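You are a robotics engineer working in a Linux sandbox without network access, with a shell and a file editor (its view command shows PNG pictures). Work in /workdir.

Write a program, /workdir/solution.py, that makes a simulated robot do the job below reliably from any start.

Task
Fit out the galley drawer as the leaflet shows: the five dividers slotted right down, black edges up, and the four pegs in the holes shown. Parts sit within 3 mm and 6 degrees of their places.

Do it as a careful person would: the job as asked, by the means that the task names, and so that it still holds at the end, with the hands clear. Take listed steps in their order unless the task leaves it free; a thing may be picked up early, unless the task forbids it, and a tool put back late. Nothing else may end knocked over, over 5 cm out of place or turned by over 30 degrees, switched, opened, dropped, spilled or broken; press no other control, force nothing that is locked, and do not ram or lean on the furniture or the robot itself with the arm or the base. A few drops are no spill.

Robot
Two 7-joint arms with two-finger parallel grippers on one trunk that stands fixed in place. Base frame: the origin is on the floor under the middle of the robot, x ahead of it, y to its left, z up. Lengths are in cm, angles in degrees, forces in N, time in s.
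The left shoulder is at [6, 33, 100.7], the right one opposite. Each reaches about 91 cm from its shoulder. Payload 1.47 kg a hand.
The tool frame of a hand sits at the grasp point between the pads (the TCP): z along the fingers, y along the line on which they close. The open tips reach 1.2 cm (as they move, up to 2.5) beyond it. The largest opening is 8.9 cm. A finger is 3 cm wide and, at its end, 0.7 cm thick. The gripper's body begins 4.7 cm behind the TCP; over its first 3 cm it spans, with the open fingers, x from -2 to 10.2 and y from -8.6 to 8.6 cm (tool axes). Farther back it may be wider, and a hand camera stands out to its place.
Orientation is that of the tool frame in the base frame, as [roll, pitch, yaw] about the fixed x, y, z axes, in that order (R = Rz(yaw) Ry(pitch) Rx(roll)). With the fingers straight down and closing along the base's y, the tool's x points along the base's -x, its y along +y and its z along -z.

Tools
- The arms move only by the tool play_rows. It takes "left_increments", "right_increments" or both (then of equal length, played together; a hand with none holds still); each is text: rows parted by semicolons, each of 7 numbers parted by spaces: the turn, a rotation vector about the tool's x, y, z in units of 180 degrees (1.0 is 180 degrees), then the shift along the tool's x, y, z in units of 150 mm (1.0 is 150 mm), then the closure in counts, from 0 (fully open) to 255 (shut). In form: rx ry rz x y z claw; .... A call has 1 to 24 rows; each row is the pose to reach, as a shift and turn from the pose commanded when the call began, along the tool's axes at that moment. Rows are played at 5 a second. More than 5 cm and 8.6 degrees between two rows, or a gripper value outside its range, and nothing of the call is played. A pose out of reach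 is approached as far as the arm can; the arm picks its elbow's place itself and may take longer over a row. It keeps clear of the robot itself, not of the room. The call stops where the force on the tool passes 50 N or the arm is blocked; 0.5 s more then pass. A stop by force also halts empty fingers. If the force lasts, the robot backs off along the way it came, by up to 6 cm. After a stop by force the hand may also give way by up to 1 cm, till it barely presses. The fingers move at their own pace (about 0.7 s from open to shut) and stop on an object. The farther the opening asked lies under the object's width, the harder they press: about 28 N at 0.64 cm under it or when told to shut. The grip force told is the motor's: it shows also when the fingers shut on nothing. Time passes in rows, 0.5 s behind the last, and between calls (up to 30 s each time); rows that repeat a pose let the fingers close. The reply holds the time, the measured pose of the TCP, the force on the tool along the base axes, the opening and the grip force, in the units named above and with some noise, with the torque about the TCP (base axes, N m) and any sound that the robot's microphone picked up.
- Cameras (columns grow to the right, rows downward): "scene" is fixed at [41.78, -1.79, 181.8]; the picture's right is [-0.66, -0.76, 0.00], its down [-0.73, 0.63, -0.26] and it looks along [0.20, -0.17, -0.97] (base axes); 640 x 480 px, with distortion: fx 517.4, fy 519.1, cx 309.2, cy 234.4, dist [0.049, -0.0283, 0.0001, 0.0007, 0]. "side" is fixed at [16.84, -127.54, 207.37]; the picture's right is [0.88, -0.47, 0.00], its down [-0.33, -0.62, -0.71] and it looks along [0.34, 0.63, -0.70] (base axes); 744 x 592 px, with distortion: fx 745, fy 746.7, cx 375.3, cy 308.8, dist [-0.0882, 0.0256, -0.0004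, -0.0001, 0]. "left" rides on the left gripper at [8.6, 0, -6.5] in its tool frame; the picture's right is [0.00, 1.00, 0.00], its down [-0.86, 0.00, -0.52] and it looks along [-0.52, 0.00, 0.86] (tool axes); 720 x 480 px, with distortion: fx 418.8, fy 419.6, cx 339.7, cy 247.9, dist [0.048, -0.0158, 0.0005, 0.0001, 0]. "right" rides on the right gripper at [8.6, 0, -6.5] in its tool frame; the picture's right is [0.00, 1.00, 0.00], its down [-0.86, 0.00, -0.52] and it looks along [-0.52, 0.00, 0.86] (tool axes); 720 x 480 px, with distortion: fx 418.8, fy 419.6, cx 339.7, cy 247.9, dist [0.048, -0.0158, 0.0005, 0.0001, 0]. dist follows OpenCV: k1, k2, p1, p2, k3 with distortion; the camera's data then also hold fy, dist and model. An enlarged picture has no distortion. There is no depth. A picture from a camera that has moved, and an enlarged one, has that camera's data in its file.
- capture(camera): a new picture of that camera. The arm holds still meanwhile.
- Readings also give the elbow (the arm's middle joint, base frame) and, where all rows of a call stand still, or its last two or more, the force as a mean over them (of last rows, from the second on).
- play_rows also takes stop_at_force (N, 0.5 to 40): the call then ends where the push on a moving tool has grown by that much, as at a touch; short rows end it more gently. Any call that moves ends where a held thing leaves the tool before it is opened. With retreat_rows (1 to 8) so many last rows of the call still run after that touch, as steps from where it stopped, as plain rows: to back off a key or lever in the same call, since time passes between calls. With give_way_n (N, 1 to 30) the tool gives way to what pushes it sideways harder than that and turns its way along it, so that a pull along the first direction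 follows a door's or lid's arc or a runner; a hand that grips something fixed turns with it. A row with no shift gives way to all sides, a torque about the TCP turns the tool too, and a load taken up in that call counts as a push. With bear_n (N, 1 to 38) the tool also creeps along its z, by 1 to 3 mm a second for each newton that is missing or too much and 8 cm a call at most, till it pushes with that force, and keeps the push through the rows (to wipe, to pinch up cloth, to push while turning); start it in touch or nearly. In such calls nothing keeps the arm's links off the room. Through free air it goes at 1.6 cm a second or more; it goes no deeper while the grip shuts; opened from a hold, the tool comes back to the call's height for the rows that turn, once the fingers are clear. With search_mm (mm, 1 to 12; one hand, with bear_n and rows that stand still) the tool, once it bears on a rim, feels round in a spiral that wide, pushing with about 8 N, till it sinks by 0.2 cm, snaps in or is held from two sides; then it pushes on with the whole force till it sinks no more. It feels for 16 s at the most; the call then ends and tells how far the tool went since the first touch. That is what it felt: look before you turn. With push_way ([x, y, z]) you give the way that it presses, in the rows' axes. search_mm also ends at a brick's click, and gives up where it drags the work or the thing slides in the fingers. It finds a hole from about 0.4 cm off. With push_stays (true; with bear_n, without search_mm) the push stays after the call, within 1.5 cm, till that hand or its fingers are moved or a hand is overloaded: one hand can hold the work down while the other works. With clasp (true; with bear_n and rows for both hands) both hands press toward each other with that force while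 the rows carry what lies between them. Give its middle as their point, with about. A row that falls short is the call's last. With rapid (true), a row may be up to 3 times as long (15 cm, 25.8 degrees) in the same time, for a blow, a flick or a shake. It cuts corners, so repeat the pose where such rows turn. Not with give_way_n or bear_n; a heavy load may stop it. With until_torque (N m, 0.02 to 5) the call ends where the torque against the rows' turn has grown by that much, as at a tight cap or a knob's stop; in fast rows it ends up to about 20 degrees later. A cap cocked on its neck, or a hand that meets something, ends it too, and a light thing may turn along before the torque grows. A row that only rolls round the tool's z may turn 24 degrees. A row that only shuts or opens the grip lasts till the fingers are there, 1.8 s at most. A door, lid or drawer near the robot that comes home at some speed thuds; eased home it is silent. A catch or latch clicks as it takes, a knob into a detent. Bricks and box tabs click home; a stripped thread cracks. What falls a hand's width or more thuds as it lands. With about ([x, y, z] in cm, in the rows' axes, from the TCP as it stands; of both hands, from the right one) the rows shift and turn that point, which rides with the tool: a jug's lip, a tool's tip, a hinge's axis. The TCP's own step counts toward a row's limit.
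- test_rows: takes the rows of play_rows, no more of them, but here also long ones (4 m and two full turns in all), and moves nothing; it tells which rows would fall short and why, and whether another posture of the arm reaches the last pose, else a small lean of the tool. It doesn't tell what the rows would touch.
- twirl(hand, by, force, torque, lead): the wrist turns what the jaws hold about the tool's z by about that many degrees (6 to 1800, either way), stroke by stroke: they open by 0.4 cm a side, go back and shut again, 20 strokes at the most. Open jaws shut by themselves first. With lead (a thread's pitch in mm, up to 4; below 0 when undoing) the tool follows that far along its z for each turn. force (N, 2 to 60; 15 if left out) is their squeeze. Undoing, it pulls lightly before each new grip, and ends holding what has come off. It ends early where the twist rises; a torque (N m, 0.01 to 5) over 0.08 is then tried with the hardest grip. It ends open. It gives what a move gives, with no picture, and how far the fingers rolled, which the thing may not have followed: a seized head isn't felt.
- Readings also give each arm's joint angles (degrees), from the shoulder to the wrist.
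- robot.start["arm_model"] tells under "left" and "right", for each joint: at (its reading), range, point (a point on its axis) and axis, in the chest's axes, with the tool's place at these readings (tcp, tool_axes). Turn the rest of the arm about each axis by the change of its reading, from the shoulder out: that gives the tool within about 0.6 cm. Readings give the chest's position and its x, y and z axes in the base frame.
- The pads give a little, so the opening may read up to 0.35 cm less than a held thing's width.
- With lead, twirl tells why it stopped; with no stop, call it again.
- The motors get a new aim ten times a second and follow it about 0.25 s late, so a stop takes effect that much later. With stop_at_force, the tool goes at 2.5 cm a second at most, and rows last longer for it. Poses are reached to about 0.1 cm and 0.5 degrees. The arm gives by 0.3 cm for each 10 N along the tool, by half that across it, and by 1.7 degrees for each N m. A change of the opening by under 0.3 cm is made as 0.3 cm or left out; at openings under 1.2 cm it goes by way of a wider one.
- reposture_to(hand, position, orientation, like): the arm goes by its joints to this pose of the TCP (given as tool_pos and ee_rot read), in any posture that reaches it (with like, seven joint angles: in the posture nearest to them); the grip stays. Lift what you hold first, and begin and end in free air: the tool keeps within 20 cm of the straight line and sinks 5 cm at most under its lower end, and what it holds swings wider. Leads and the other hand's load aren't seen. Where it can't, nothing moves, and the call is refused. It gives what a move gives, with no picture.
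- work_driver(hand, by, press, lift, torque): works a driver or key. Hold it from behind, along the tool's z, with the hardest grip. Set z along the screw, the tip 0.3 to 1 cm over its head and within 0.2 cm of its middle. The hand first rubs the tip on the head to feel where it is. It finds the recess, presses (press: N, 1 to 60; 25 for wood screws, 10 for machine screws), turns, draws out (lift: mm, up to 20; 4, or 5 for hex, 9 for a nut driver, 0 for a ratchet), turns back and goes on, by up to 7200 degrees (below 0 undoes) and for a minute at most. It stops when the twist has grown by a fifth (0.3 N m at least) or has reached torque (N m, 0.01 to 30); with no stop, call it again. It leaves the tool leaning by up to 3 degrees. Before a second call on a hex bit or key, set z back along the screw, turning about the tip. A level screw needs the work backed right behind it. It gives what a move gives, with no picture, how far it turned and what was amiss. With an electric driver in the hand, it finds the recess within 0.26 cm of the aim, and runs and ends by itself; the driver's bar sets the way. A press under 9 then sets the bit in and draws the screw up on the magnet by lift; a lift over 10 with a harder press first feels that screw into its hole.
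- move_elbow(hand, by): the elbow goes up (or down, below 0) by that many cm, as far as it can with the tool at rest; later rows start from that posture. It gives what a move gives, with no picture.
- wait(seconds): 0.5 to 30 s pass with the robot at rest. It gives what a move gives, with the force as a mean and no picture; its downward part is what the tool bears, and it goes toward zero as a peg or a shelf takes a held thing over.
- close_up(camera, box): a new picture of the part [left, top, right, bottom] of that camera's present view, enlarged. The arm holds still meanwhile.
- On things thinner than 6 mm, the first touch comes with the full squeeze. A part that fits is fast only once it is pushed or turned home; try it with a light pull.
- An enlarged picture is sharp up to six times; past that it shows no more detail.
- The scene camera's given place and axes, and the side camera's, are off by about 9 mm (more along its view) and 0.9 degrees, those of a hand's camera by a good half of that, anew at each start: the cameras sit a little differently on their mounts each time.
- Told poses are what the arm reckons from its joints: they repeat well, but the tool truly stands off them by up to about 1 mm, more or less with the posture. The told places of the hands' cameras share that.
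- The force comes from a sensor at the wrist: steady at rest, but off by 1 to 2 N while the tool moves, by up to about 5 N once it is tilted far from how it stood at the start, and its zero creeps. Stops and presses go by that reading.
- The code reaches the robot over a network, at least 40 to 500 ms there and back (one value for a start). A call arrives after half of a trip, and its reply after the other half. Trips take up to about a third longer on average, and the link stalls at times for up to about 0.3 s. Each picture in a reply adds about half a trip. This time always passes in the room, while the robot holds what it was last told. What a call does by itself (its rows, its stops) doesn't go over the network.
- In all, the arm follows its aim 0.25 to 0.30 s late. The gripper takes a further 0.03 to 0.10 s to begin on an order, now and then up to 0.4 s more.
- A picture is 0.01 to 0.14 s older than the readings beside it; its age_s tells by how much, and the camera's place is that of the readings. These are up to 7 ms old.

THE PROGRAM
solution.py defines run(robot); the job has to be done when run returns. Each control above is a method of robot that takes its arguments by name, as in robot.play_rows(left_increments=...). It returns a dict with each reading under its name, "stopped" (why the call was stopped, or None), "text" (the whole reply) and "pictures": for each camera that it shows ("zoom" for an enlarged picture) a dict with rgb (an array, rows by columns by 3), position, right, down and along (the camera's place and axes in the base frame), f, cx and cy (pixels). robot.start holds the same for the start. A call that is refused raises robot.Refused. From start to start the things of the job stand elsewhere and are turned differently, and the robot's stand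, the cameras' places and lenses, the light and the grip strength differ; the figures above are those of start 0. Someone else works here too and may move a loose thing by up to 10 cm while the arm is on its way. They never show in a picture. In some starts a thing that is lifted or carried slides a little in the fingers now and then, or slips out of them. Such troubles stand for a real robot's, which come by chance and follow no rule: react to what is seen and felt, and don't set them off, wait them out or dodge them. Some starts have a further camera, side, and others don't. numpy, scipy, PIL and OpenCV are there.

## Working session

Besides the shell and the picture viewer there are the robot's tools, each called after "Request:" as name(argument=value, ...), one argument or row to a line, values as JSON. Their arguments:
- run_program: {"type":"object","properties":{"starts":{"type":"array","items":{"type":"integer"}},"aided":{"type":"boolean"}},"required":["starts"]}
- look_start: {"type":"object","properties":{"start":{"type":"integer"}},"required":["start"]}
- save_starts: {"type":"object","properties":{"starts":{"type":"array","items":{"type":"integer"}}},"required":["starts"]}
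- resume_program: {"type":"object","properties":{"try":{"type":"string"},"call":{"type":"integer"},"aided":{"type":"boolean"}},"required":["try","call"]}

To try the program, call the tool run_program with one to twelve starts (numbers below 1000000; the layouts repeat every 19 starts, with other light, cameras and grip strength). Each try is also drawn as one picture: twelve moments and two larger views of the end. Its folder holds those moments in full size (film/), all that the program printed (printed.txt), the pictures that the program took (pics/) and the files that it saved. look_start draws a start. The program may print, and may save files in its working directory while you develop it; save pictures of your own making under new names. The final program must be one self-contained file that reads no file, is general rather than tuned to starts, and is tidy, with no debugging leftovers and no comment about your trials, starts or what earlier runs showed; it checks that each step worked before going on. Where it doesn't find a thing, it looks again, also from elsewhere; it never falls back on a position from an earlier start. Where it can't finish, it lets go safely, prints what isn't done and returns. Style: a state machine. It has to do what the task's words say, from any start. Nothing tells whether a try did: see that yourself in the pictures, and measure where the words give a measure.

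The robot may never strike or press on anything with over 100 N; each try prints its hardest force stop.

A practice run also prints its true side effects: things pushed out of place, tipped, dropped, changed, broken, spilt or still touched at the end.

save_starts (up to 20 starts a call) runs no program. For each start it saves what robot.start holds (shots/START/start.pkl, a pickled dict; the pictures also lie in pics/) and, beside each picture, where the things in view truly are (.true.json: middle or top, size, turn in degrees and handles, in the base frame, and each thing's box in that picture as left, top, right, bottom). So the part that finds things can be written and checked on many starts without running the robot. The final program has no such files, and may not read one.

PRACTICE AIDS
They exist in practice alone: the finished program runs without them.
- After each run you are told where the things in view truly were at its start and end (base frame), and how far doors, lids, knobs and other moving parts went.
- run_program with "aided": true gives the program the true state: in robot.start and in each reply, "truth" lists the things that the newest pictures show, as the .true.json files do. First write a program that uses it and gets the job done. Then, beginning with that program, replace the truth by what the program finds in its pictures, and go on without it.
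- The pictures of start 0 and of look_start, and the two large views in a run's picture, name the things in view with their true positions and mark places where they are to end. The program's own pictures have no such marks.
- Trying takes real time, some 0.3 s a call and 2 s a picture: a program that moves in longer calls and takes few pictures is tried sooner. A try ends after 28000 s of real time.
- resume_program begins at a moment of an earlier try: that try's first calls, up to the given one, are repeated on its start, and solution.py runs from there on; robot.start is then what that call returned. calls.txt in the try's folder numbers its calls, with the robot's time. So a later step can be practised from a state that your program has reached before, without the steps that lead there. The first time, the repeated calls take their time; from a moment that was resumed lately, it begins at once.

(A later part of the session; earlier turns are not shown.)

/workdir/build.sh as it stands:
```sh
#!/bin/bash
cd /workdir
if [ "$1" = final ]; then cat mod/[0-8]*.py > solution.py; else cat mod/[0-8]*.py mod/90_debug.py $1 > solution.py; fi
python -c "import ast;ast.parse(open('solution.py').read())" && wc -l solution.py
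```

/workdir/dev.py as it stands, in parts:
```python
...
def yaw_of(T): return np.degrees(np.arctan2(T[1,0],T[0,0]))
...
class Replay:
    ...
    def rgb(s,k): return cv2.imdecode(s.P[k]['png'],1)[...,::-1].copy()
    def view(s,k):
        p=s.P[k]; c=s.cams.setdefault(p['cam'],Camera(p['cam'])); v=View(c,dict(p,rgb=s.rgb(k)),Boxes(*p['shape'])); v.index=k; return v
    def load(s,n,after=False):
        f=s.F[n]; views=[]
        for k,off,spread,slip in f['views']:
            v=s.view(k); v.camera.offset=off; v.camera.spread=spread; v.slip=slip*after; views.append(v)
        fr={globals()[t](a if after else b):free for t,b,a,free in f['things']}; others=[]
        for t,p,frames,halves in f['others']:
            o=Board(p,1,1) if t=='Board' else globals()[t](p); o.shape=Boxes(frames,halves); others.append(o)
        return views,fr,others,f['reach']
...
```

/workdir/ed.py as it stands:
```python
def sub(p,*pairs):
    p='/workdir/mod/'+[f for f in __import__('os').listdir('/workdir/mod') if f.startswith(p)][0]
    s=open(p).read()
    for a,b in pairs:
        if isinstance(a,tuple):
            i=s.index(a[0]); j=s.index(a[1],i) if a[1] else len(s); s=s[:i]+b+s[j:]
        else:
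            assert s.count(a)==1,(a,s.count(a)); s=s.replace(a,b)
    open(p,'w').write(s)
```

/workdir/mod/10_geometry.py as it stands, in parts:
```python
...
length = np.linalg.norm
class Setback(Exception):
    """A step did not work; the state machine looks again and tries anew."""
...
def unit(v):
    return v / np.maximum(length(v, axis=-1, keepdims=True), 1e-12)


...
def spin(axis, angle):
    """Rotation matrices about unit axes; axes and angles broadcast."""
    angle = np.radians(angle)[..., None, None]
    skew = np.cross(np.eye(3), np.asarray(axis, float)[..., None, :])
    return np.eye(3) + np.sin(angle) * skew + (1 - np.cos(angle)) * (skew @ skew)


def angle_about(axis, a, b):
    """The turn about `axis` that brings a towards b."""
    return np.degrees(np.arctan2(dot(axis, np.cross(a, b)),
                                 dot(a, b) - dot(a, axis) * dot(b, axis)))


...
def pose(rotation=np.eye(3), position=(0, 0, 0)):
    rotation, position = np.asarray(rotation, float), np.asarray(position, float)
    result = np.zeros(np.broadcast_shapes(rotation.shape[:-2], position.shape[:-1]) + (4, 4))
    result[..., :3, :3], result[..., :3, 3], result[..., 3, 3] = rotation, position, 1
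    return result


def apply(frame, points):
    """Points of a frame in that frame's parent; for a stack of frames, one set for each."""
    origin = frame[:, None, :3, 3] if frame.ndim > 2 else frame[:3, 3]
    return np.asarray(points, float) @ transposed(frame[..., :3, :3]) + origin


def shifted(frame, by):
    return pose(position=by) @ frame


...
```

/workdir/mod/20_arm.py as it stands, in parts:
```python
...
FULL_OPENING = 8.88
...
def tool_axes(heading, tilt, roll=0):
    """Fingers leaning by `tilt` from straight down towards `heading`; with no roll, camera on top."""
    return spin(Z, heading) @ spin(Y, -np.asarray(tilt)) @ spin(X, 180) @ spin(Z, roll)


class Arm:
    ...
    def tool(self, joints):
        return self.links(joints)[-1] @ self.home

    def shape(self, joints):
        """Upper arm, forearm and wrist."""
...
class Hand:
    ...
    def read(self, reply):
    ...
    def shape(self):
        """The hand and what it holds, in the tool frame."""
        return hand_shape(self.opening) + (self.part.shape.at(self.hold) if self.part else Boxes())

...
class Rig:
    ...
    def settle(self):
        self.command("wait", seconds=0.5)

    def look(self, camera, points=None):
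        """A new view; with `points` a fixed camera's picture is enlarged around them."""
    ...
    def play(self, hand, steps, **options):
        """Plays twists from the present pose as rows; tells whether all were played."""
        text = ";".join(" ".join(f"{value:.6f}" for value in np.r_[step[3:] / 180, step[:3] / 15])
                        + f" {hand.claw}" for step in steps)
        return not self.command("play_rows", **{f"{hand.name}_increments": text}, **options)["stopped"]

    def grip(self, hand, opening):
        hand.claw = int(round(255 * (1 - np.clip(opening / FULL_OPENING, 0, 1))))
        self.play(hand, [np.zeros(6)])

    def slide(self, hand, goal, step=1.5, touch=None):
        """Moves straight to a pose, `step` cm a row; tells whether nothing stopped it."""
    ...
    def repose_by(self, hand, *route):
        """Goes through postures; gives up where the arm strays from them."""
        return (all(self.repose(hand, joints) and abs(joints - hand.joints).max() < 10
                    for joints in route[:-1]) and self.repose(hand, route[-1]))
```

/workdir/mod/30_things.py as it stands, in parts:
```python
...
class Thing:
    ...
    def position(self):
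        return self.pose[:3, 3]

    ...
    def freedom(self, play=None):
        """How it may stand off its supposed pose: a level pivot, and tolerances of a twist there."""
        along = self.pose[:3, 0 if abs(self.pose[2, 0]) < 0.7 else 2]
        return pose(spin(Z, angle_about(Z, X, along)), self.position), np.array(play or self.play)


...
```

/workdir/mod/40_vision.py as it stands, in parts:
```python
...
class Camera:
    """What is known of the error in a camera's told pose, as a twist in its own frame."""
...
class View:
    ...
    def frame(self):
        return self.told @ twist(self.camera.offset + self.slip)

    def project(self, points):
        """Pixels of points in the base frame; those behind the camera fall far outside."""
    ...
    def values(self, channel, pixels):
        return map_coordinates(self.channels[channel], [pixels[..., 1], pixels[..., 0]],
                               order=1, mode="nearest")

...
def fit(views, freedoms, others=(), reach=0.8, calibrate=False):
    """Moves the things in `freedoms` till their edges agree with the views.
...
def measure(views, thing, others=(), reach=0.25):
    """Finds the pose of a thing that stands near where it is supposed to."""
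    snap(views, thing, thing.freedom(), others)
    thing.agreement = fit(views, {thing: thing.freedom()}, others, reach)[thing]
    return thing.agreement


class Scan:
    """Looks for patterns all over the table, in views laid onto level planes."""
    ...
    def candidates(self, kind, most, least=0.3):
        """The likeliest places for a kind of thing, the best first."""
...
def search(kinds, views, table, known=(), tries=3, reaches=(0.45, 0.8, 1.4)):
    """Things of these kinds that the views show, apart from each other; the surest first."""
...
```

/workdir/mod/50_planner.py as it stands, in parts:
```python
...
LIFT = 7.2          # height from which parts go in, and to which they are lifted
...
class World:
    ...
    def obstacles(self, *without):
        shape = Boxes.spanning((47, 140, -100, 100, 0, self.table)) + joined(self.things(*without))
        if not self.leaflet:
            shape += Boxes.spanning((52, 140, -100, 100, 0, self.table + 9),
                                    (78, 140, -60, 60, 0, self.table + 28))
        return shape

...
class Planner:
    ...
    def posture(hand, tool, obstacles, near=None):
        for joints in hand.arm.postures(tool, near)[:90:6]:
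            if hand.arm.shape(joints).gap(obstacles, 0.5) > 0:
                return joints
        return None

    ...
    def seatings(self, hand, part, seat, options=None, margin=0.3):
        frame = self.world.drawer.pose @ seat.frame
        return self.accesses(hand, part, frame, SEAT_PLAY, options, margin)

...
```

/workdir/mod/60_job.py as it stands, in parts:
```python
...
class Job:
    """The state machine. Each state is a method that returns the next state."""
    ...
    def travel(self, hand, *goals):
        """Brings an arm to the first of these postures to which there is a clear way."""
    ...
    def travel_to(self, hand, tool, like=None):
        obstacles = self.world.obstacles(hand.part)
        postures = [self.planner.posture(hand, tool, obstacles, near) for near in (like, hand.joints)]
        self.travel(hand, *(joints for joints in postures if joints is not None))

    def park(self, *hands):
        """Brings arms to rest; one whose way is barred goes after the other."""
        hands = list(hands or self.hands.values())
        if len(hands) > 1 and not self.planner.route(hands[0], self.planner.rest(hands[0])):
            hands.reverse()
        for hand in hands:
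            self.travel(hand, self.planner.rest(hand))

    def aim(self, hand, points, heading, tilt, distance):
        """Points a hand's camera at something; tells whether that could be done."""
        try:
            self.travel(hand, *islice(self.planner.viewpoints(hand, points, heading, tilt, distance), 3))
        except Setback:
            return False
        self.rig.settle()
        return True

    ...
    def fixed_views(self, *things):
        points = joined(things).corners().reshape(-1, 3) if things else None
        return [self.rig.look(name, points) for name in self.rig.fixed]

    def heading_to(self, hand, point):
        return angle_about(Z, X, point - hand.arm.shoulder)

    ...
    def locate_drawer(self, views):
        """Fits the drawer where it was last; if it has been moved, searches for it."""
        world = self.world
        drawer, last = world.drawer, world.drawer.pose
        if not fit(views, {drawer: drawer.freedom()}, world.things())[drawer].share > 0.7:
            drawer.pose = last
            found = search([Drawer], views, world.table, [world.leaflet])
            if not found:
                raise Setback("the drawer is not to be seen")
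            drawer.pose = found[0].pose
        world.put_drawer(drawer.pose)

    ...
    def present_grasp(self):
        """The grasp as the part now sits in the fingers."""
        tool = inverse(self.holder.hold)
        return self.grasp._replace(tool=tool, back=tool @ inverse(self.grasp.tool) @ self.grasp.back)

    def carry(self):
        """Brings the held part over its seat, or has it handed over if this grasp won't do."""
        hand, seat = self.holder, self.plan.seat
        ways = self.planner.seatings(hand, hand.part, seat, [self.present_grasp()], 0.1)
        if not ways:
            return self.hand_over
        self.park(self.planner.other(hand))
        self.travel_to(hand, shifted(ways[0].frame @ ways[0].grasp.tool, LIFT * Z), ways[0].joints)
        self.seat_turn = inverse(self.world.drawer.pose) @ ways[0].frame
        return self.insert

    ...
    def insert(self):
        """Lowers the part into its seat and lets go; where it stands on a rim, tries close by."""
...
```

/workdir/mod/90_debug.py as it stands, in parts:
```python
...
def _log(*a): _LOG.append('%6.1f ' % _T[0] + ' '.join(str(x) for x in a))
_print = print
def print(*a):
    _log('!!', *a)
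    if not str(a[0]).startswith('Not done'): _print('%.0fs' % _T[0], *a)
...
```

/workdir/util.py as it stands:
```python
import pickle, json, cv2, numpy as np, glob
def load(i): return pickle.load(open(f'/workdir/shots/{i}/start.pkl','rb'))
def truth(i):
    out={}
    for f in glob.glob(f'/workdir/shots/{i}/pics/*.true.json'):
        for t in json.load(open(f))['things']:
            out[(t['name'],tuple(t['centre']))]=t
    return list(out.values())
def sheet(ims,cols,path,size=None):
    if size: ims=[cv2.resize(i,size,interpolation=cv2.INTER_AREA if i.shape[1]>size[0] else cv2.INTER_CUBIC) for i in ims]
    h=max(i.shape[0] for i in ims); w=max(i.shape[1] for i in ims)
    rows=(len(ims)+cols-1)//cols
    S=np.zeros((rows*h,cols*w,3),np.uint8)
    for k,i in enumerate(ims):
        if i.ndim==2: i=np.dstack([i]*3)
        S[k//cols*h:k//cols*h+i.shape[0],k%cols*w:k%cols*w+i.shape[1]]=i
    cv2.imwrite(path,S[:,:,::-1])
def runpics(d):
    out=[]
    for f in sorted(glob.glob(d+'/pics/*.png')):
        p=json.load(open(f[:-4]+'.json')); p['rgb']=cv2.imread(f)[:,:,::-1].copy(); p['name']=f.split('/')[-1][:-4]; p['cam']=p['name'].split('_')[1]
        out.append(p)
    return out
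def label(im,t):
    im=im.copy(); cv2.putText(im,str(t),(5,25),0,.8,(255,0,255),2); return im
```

View /workdir/tmp/a.png

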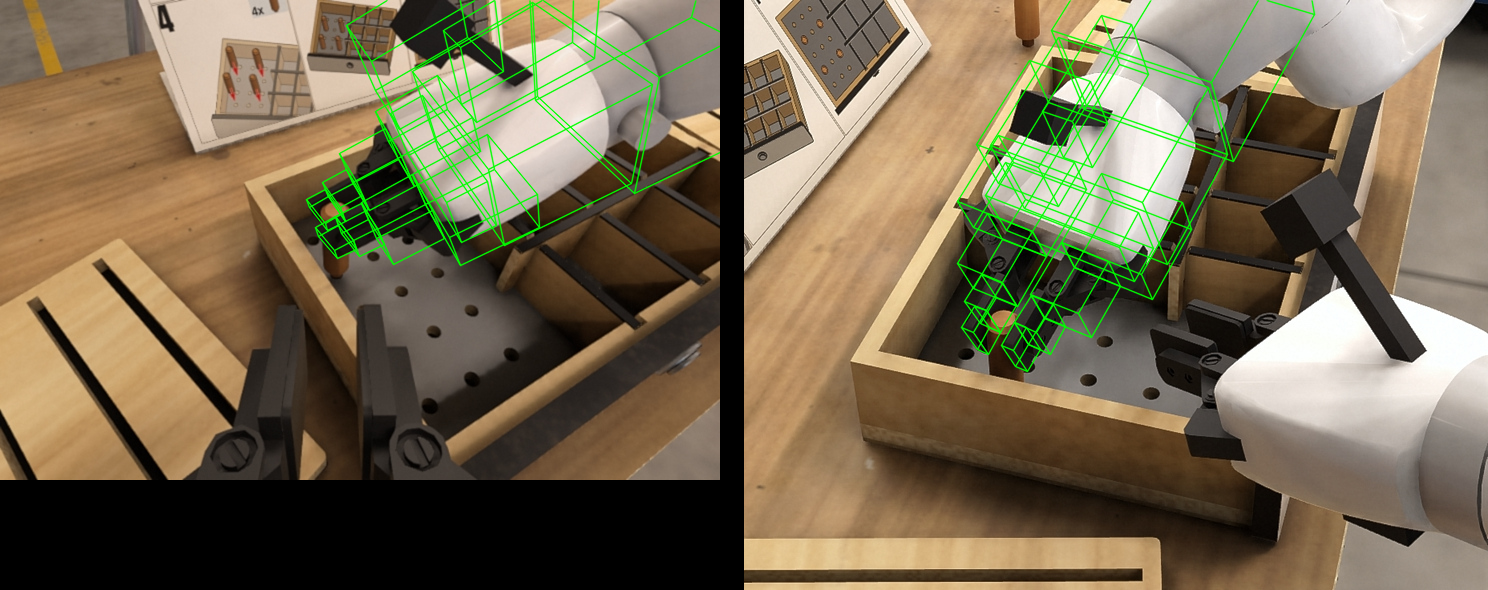

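View /workdir/tmp/b.png

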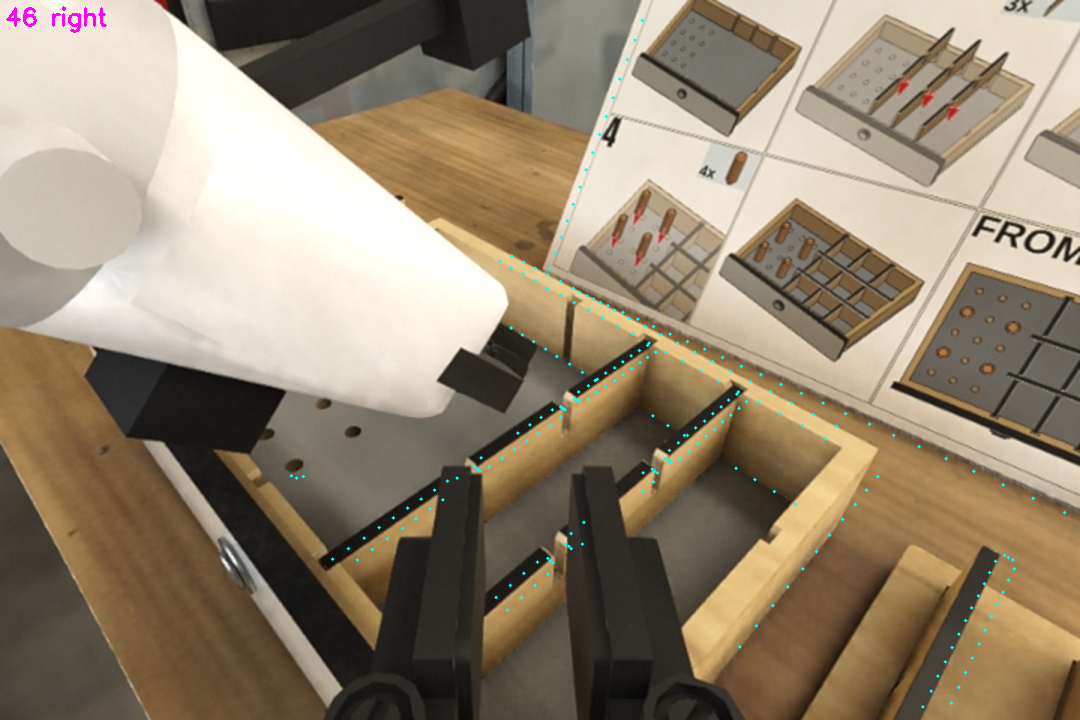

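```bash
cd /workdir && grep -E "STATE (pick|move|hand)|search.*peg|!!" runs/011_start5/log.txt | sed 's/  */ /g' | cut -c1-220; ./lg 11 3 SLIP 8 1;  ./lg 9 1 'left the tool' 14 0 | cut -c1-100
```

```text
 132.5 search [18, 19, 20, 21, 22] peg[ 69.9 -30.9 77.6] 0.98/248/4 peg[ 90.9 -24.7 77.5] 0.90/236/4 peg[ 56.5 -15.7 77.6] 0.90/175/3
 159.4 search [18, 19, 20, 21, 22, 23, 24, 25, 26] peg[ 70. -30.9 77.5] 0.96/348/6 peg[ 90.9 -24.7 77.4] 0.90/372/7 peg[ 56.5 -15.7 77.6] 0.89/196/4
 159.4 STATE move_drawer left None cost 3.5 tool [ -5. -12.15 6.49] [ 0. -0. -1.]
 201.6 STATE pick left cross divider at (10, 0) in the drawer cost 2.2 tool [-0.39 0. 2.56] [ 0.31 -0. -0.95]
 267.7 STATE pick left cross divider at (4, 0) in the drawer cost 2.0 tool [-0.39 0. 2.56] [ 0.31 -0. -0.95]
 327.3 STATE pick left cross divider at (-2, 0) in the drawer cost 1.6 tool [1.59 0. 2.56] [-0.31 -0. -0.95]
 384.6 STATE pick left comb divider at (6.38, 3.6) in the drawer cost 6.1 tool [-5.19 0. 2.56] [ 0.31 -0. -0.95]
 453.3 STATE pick right comb divider at (6.38, -3.6) in the drawer cost 3.9 tool [0. 0. 2.68] [ 0. -0. -1.]
 523.7 STATE pick left peg at (-13.5, 4) in the drawer cost 2.2 tool [-0.48 0. 3.72] [ 0.34 -0. -0.94]
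 600.1 STATE pick right peg at (-6.5, 4) in the drawer cost 2.5 tool [-0.81 0. 3.55] [ 0.57 -0. -0.82]
 661.7 STATE pick right peg at (-13.5, -4) in the drawer cost 2.8 tool [-1.08 0. 2.41] [ 0.77 -0. -0.64]
 729.7 !! choose: no peg can be brought to its place
 775.7 !! choose: no peg can be brought to its place
 834.3 !! choose: no peg can be brought to its place
 892.1 !! choose: no peg can be brought to its place
 905.1 !! Not done: peg at (-6.5, -4) in the drawer
 172.8 repose left True [72. 42. 86.] dq 2 w 2.6
 172.8 repose left True [72. 42. 86.] dq 2 w 2.6
 173.9 fit#5 [28, 29, 30] cross 0.79/101/3 d=[-0.06 -0.06 0.02 -0.2 -0.03 -0.38]
 175.6 slide left True to [71.44 41.72 86.06] err [0. 0.07 -0.02] rot 0.10 F [0.4 -1.1 0.2] w 2.6 slack 13.3
 179.9 slide left True to [73.55 42.19 79.4] err [0.03 -0.03 0.03] rot 0.10 F [0.4 -1.2 0.2] w 2.6 slack 11.5
 181.2 grip left 0 -> 0.65 [0.2 -1.1 0.]
 184.9 slide left True to [73.57 42.16 86.63] err [0.02 -0.03 0.01] rot 0.00 F [0.4 -1. -0.4] w 0.65 slack 11.0
 184.9 STATE carry
 184.9 SLIP in reposture_to ('left', array([73.5, 23.5, 88.6]), array([0.29, 0. , -0.96])) ('right', array([35. , -42.9, 101.]), array([0.18, -0. , -0.98]))
 184.9 !! carry: the cross divider has slipped from the fingers
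 556.5 grip right 4.0 -> 3.96 [0.4 -0.3 -0.1]
 559.4 repose right True [64. -33. 84.] dq 2 w 3.96
 560.6 fit#50 [125, 126, 127] peg 0.91/133/3 d=[-0.18 0.03 0.2 0.23 -0.04 -0.]
 562.7 slide right True to [63.54 -33.17 84.65] err [0.12 0.01 -0.08] rot 0.36 F [1. -0.4 0.5] w 3.9
 567.1 slide right True to [68.9 -33.19 80.15] err [0. -0.04 0.05] rot 0.19 F [0.9 -0.5 0.9] w 3.96 
 568.4 grip right 0 -> 1.95 [0.9 -0.5 0.8]
 572.1 slide right True to [68.9 -33.25 87.42] err [-0.09 -0.02 0.02] rot 0.00 F [0.6 -0.7 0.4] w 1.
 572.1 STATE carry
 575.7 repose right True [54. 16. 106.] dq 1 w 1.95
 577.3 repose right True [61. 23. 88.] dq 1 w 1.95
 577.3 STATE insert
 581.1 repose left True [45. 24. 92.] dq 1 w 2.97
 583.5 fit#51 [128, 129, 130, 131] drawe 0.89/345/4 d=[-0.01 -0. -0. -0. 0. -0.]
 583.5 fit#52 [128, 129, 130, 131] drawe 0.91/347/4 d=[-0. -0.01 -0. 0. 0. -0.] peg 0.60/50/3 d=[0. 
 587.5 STOP play_rows stopped in row 9 (right hand): the held thing left the tool; the commanded pos
```

```bash
cd /workdir && grep -A14 "choose: no peg" runs/011_start5/log.txt | grep -E "search|fit" | head -4 | cut -c1-200; cat > tmp/a1.py <<'EOF'
exec(open('/workdir/dev.py').read())
R=Replay(11,5); n=[k for k,p in enumerate(R.P) if 729<p['t']<776]; print(n,[R.P[k]['cam'] for k in n])
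R.load(len(R.F)-1); R.load(0); R.load(len(R.F)-1)
cams={}
for f in R.F[1:]:
    for k,off,spread,slip in f['views']: c=R.cams.setdefault(R.P[k]['cam'],Camera(R.P[k]['cam'])); c.offset=off; c.spread=spread
views=[R.view(k) for k in n[:9]]
scan=Scan(views[:5],74.04)
for c in scan.candidates(Peg,6,0.1):
    p0=c.position.copy(); y=yaw_of(c.pose@pose(spin(Y,-90))); a=measure(views[:5],c); print(p0,'lying' if c.pose[2,2]<.5 else 'up',round(y),c.position,a)
ims=[]
for v in views:
    u=v.project(np.array([[65.2,-30.9,75]]))[0].astype(int)
    if (u>0).all() and (u<v.size).all():
        im=cv2.copyMakeBorder(R.rgb(v.index),70,70,70,70,0)[u[1]:u[1]+140,u[0]:u[0]+140]; ims.append(label(cv2.resize(im,(280,280),interpolation=cv2.INTER_CUBIC),v.index))
sheet(ims,4,'tmp/a.png')
EOF
python tmp/a1.py
```

```text
 729.7  fit#53 [136, 137] drawe 0.91/361/2 d=[-0.02  0.01  0.   -0.   -0.    0.04]
 750.1  search [136, 137, 138, 139, 140] com[72.5 34.3 76.9] 0.82/137/2 com[72.5 39.  76.9] 0.64/108/2 com[72.2 46.9 76.9] 0.58/97/2
 788.8  fit#54 [145, 146] drawe 0.91/360/2 d=[ 0. -0. -0. -0.  0.  0.]
 846.4  fit#55 [154, 155] drawe 0.90/358/2 d=[-0.    0.    0.   -0.    0.   -0.01]
[136, 137, 138, 139, 140, 141, 142, 143, 144] ['scene', 'side', 'left', 'right', 'right', 'right', 'right', 'right', 'left']
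[69.4  18.3  78.14] up 0 [69.53 17.85 78.56] Agreement(share=np.float64(0.8333333333333334), count=np.int64(160), views=np.int64(3))
[109.3   60.3   78.14] up 0 [108.65  61.06  77.31] Agreement(share=np.float64(0.32857142857142857), count=np.int64(23), views=np.int64(0))
[60.7  24.3  78.14] up 0 [60.97 23.89 77.99] Agreement(share=np.float64(0.7905759162303665), count=np.int64(151), views=np.int64(2))
[68.8  25.2  78.14] up 0 [68.97 24.66 77.94] Agreement(share=np.float64(0.7578947368421053), count=np.int64(144), views=np.int64(2))
[98.8  68.7  78.14] up 0 [98.13 69.78 77.13] Agreement(share=np.float64(0.3247863247863248), count=np.int64(38), views=np.int64(0))
[94.6  71.7  78.14] up 0 [94.27 72.91 77.97] Agreement(share=np.float64(0.42105263157894735), count=np.int64(40), views=np.int64(0))
```

View /workdir/tmp/a.png

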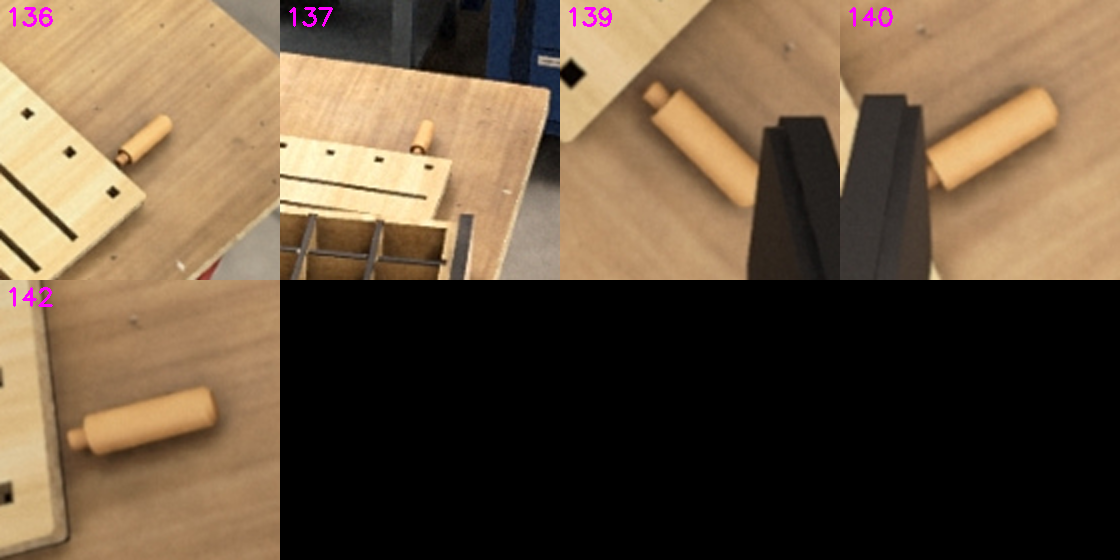

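```bash
cd /workdir && cat > tmp/k1.py <<'EOF'
def _probe(self):
    d=self.world.drawer; self.world.boards=[]
    hand=self.hands['left']; self.rig.grip(hand,2.0)
    top=apply(d.pose,(-9,-12.75,7.8)); head=angle_about(Z,X,d.pose[:3,1])
    for roll,zs in ((0,(-3,-5,-7,-9,-11,-14,-17,-20,-23)),(90,(0,-2,-4,-6,-8,-11,-14,-17,-20))):
        A=tool_axes(head,90,roll); out=[]
        for n,z in enumerate(zs):
            T=pose(A,top-z*A[:,2]+(9 if n else 12)*Z)
            if n==0: self.travel_to(hand,T)
            else: self.rig.slide(hand,shifted(hand.tool,(T[2,3]-hand.tool[2,3])*Z)); self.rig.slide(hand,T)
            ok=self.rig.slide(hand,pose(A,top-z*A[:,2]+0.5*Z),0.2,touch=5)
            out.append('%d:%.1f%s'%(z,hand.tool[2,3]-top[2],'?' if ok else ''))
        self.rig.slide(hand,shifted(hand.tool,8*Z))
        _print(roll,*out)
    return None
Job.read_leaflet=_probe
Job.MOST_SETBACKS=1
EOF
./build.sh tmp/k1.py
```

```text
1917 solution.py
```

Request:
run_program(
  starts=[5],
)

```text
start 5: the program ran to its end; ended at 306 s after 125 calls; force stops 0; side effects: none; picture: runs/012_start5/film.png
truly, at the start (base frame, cm): galley drawer middle [73.1, 10.7, 77.9], turned -84.0 degrees; cross divider middle [74.7, 44.2, 76.9], turned -1.0 degrees; cross divider middle [74.7, 39.2, 76.9], turned -1.0 degrees; cross divider middle [74.6, 34.2, 76.9], turned -1.0 degrees; comb divider middle [72.0, -13.0, 76.9], turned 0.0 degrees; comb divider middle [72.0, -18.0, 76.9], turned 0.0 degrees; bowl peg middle [56.5, -15.6, 77.5], turned 46.0 degrees; bowl peg middle [65.2, -30.9, 75.0], turned -179.0 degrees; bowl peg middle [69.9, -30.9, 77.5], turned -139.0 degrees; bowl peg middle [90.7, -24.6, 77.5], turned -167.0 degrees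; parts board middle [72.0, -18.5, 74.9], turned -90.0 degrees
truly, at the end (base frame, cm): galley drawer middle [73.6, 10.6, 77.9], turned -85.0 degrees; cross divider middle [74.7, 44.2, 76.9], turned -1.0 degrees; cross divider middle [74.7, 39.2, 76.9], turned -1.0 degrees; cross divider middle [74.6, 34.2, 76.9], turned -1.0 degrees; comb divider middle [72.0, -13.0, 76.9], turned 0.0 degrees; comb divider middle [72.0, -18.0, 76.9], turned 0.0 degrees; bowl peg middle [56.5, -15.6, 77.5], turned 46.0 degrees; bowl peg middle [65.2, -30.9, 75.0], turned -179.0 degrees; bowl peg middle [69.9, -30.9, 77.5], turned -139.0 degrees; bowl peg middle [90.7, -24.6, 77.5], turned -167.0 degrees; parts board middle [74.7, 39.2, 74.9], turned -91.0 degrees; leaflet middle [105.1, 7.3, 87.3], turned -97.0 degrees; parts board middle [72.0, -18.5, 74.9], turned -90.0 degrees
0 -3:1.3 -5:2.1 -7:2.4 -9:5.4 -11:5.4 -14:3.6 -17:3.6 -20:6.7 -23:10.3
90 0:2.4 -2:3.1 -4:6.1 -6:6.0 -8:5.1 -11:4.8 -14:4.4 -17:5.0 -20:4.2
END t=306 cpu=34 setbacks=0 open=5
```

```bash
cd /workdir && cat > tmp/e1.py <<'EOF'
import sys; sys.path.insert(0,'/workdir')
from ed import sub
sub('20',
(('    spans = [(-2.2','    for s in (-1, 1):'),'''    spans = [(-2.5, 2.5, -4.6, 4.6, -7.7, -4.7), (-5.6, 4.4, -5.3, 5.3, -12.5, -7.7),
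             (-4, 4, -5.1, 5.1, -18, -12.5), (-6.9, 4.4, -5.5, 5.5, -28, -18),
             (6.2, 10.4, -2, 2, -10.5, -4.7), (3, 8, -1, 1, -16, -9)]
'''),
('-9.5, tip - 7)]','-9.5, tip - 6.2)]'))
EOF
python tmp/e1.py; cat > tmp/a1.py <<'EOF'
exec(open('/workdir/dev.py').read())
R=Replay(11,3); n=[k for k,p in enumerate(R.P) if 185<p['t']<250]; print(n,[R.P[k]['cam'] for k in n], hasattr(cv2,'createLineSegmentDetector'),cv2.__version__)
ims=[]
for k in n:
    v=R.view(k); u=v.project(np.array([[75.4,35,79.7]]))[0].astype(int)
    if (u>0).all() and (u<v.size).all():
        r=int(v.focal[0]*16/length(v.frame[:3,3]-[75.4,35,79.7]))
        im=cv2.copyMakeBorder(R.rgb(v.index),r,r,r,r,0)[u[1]:u[1]+2*r,u[0]:u[0]+2*r]; ims.append(label(cv2.resize(im,(400,400),interpolation=cv2.INTER_CUBIC),v.index))
sheet(ims,3,'tmp/a.png')
EOF
python tmp/a1.py
```

```text
[31, 32, 33, 34, 35, 36, 37, 38, 39] ['scene', 'side', 'left', 'right', 'right', 'right', 'right', 'right', 'left'] True 4.12.0
```

View /workdir/tmp/a.png

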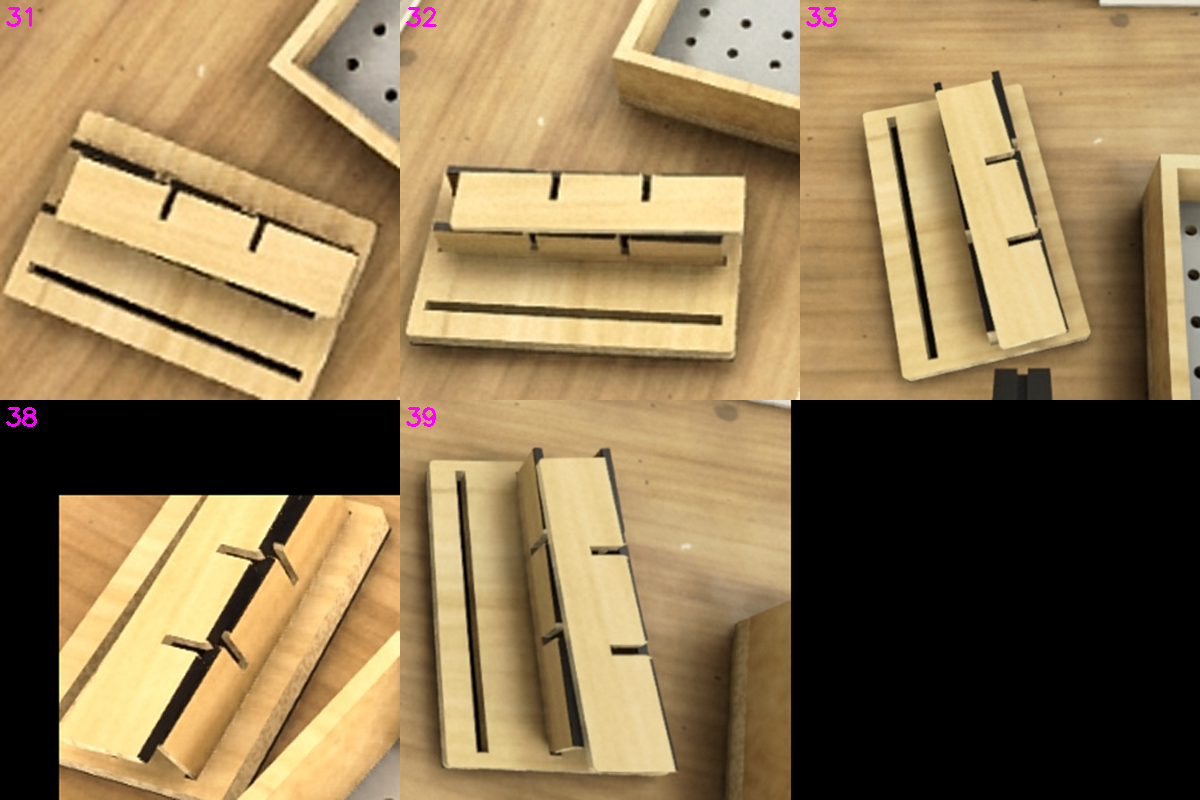

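```bash
cd /workdir && cat > tmp/e1.py <<'EOF'
import sys; sys.path.insert(0,'/workdir')
from ed import sub
sub('60',
('''        if not fit(views, {drawer: drawer.freedom()}, world.things())[drawer].share > 0.7:
            drawer.pose = last
            found = search([Drawer], views, world.table, [world.leaflet])
            if not found:
                raise Setback("the drawer is not to be seen")
            drawer.pose = found[0].pose
''','''        if fit(views, {drawer: drawer.freedom()}, world.things(), 0.25)[drawer].share < 0.7:
            drawer.pose = last
            if measure(views, drawer, world.things()).share < 0.6:
                found = search([Drawer], views, world.table, [world.leaflet])
                drawer.pose = found[0].pose if found else last
                if not found:
                    raise Setback("the drawer is not to be seen")
'''),
('''        try:
            self.travel(hand, *islice''','''        if hand.claw:
            self.rig.grip(hand, FULL_OPENING)
        try:
            self.travel(hand, *islice'''),
('[self.present_grasp()], 0.1)','[self.present_grasp()], 0.15)'))
EOF
python tmp/e1.py; cat > tmp/k2.py <<'EOF'
# dataset of drops
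_R=[None]; _DATA=[]
def _drop(job,hand,phase):
    r=_R[0]; rig=job.rig; part=hand.part
    goal=shifted(job.world.drawer.pose@job.plan.seat.frame,LIFT*Z)
    way=(goal[:3,3]-part.position)*(1,1,0); v=np.zeros(3)
    if phase==0: rig.slide(hand,shifted(hand.tool,-r.uniform(0,4)*Z),0.5)
    else:
        ways=job.planner.seatings(hand,part,job.plan.seat,[job.present_grasp()],0.1)
        if ways:
            T=shifted(ways[0].frame@ways[0].grasp.tool,LIFT*Z); q=job.planner.posture(hand,T,job.world.obstacles(part),ways[0].joints)
            route=job.planner.route(hand,q)
            if phase==1:
                pts=[hand.joints]+route; f=r.uniform(0,1)*len(route); k=int(f)
                rig.repose_by(hand,*route[:k],pts[k]+(pts[k+1]-pts[k])*(f-k)); v=unit(way)*r.uniform(0,3)
            else:
                rig.repose_by(hand,*route); rig.slide(hand,shifted(hand.tool,np.r_[r.normal(size=2)*0.2,-r.uniform(0,1.2)-4.5*(type(part) is Peg)]),0.5)
    spot=part.position; hand.part=None; w=hand.opening
    rows=[np.r_[hand.tool[:3,:3].T@v*k,0,0,0] for k in (1,2,3)]
    hand.claw=int(255*(1-(w+0.5)/FULL_OPENING)); rig.play(hand,rows); rig.grip(hand,w+2); rig.settle()
    job.world.parts.remove(part); rig.slide(hand,shifted(hand.tool,5*Z),1,touch=10); _log('DROP',part.name,phase,spot); return spot
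def _views(job,spot):
    job.park(); n0=_NP[0]; world=job.world; job.fixed_views(); spot=np.r_[spot[:2],world.table+3]
    for name in job.rig.fixed: job.rig.look(name,spot+np.array(list(product((-17,17),(-17,17),(0,)))))
    for hand in job.hands.values():
        for swing,tilt in ((-45,10),(45,10),(0,35)):
            if job.aim(hand,spot[None],job.heading_to(hand,spot)+swing,tilt,38): job.rig.look(hand.name)
        job.park(hand)
    rep=job.rig.robot.capture(camera='scene')
    _DATA.append(dict(views=list(range(n0,_NP[0])),spot=spot,truth=rep.get('truth'),table=world.table,cams={n:(c.offset,c.spread) for n,c in job.rig.cameras.items()},
        things=[(type(t).__name__,t.pose,t.shape.frames,t.shape.halves,bool(getattr(t,'seat',None))) for t in world.things()]))
    _pk.dump(_DATA,open('data.pkl','wb'))
_carry=Job.carry
def _c(self):
    if _R[0] is None:
        _R[0]=np.random.default_rng(int(abs(self.world.drawer.position[1])*1e4)); self.k=_R[0].choice([0,1,2,3,4,4,3,2]); self.n=0
    hand=self.holder; r=_R[0]
    if isinstance(hand.part,Divider) and sum(bool(p.seat) for p in self.world.parts)<self.k: return _carry(self)
    spot=_drop(self,hand,r.choice([0,1,1,1,2,2]) if self.n==0 else r.choice([1,2,2])); _views(self,spot); self.n+=1
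    if self.n==1: self.seats=[s for s in self.seats if s.kind is Peg]; self.planner.handy_drawer_poses=lambda *a:[]
    return self.choose if self.n<3 else None
_c.__name__='carry'; Job.carry=_c
Job.MOST_SETBACKS=2
EOF
./build.sh tmp/k2.py
```

```text
1946 solution.py
```

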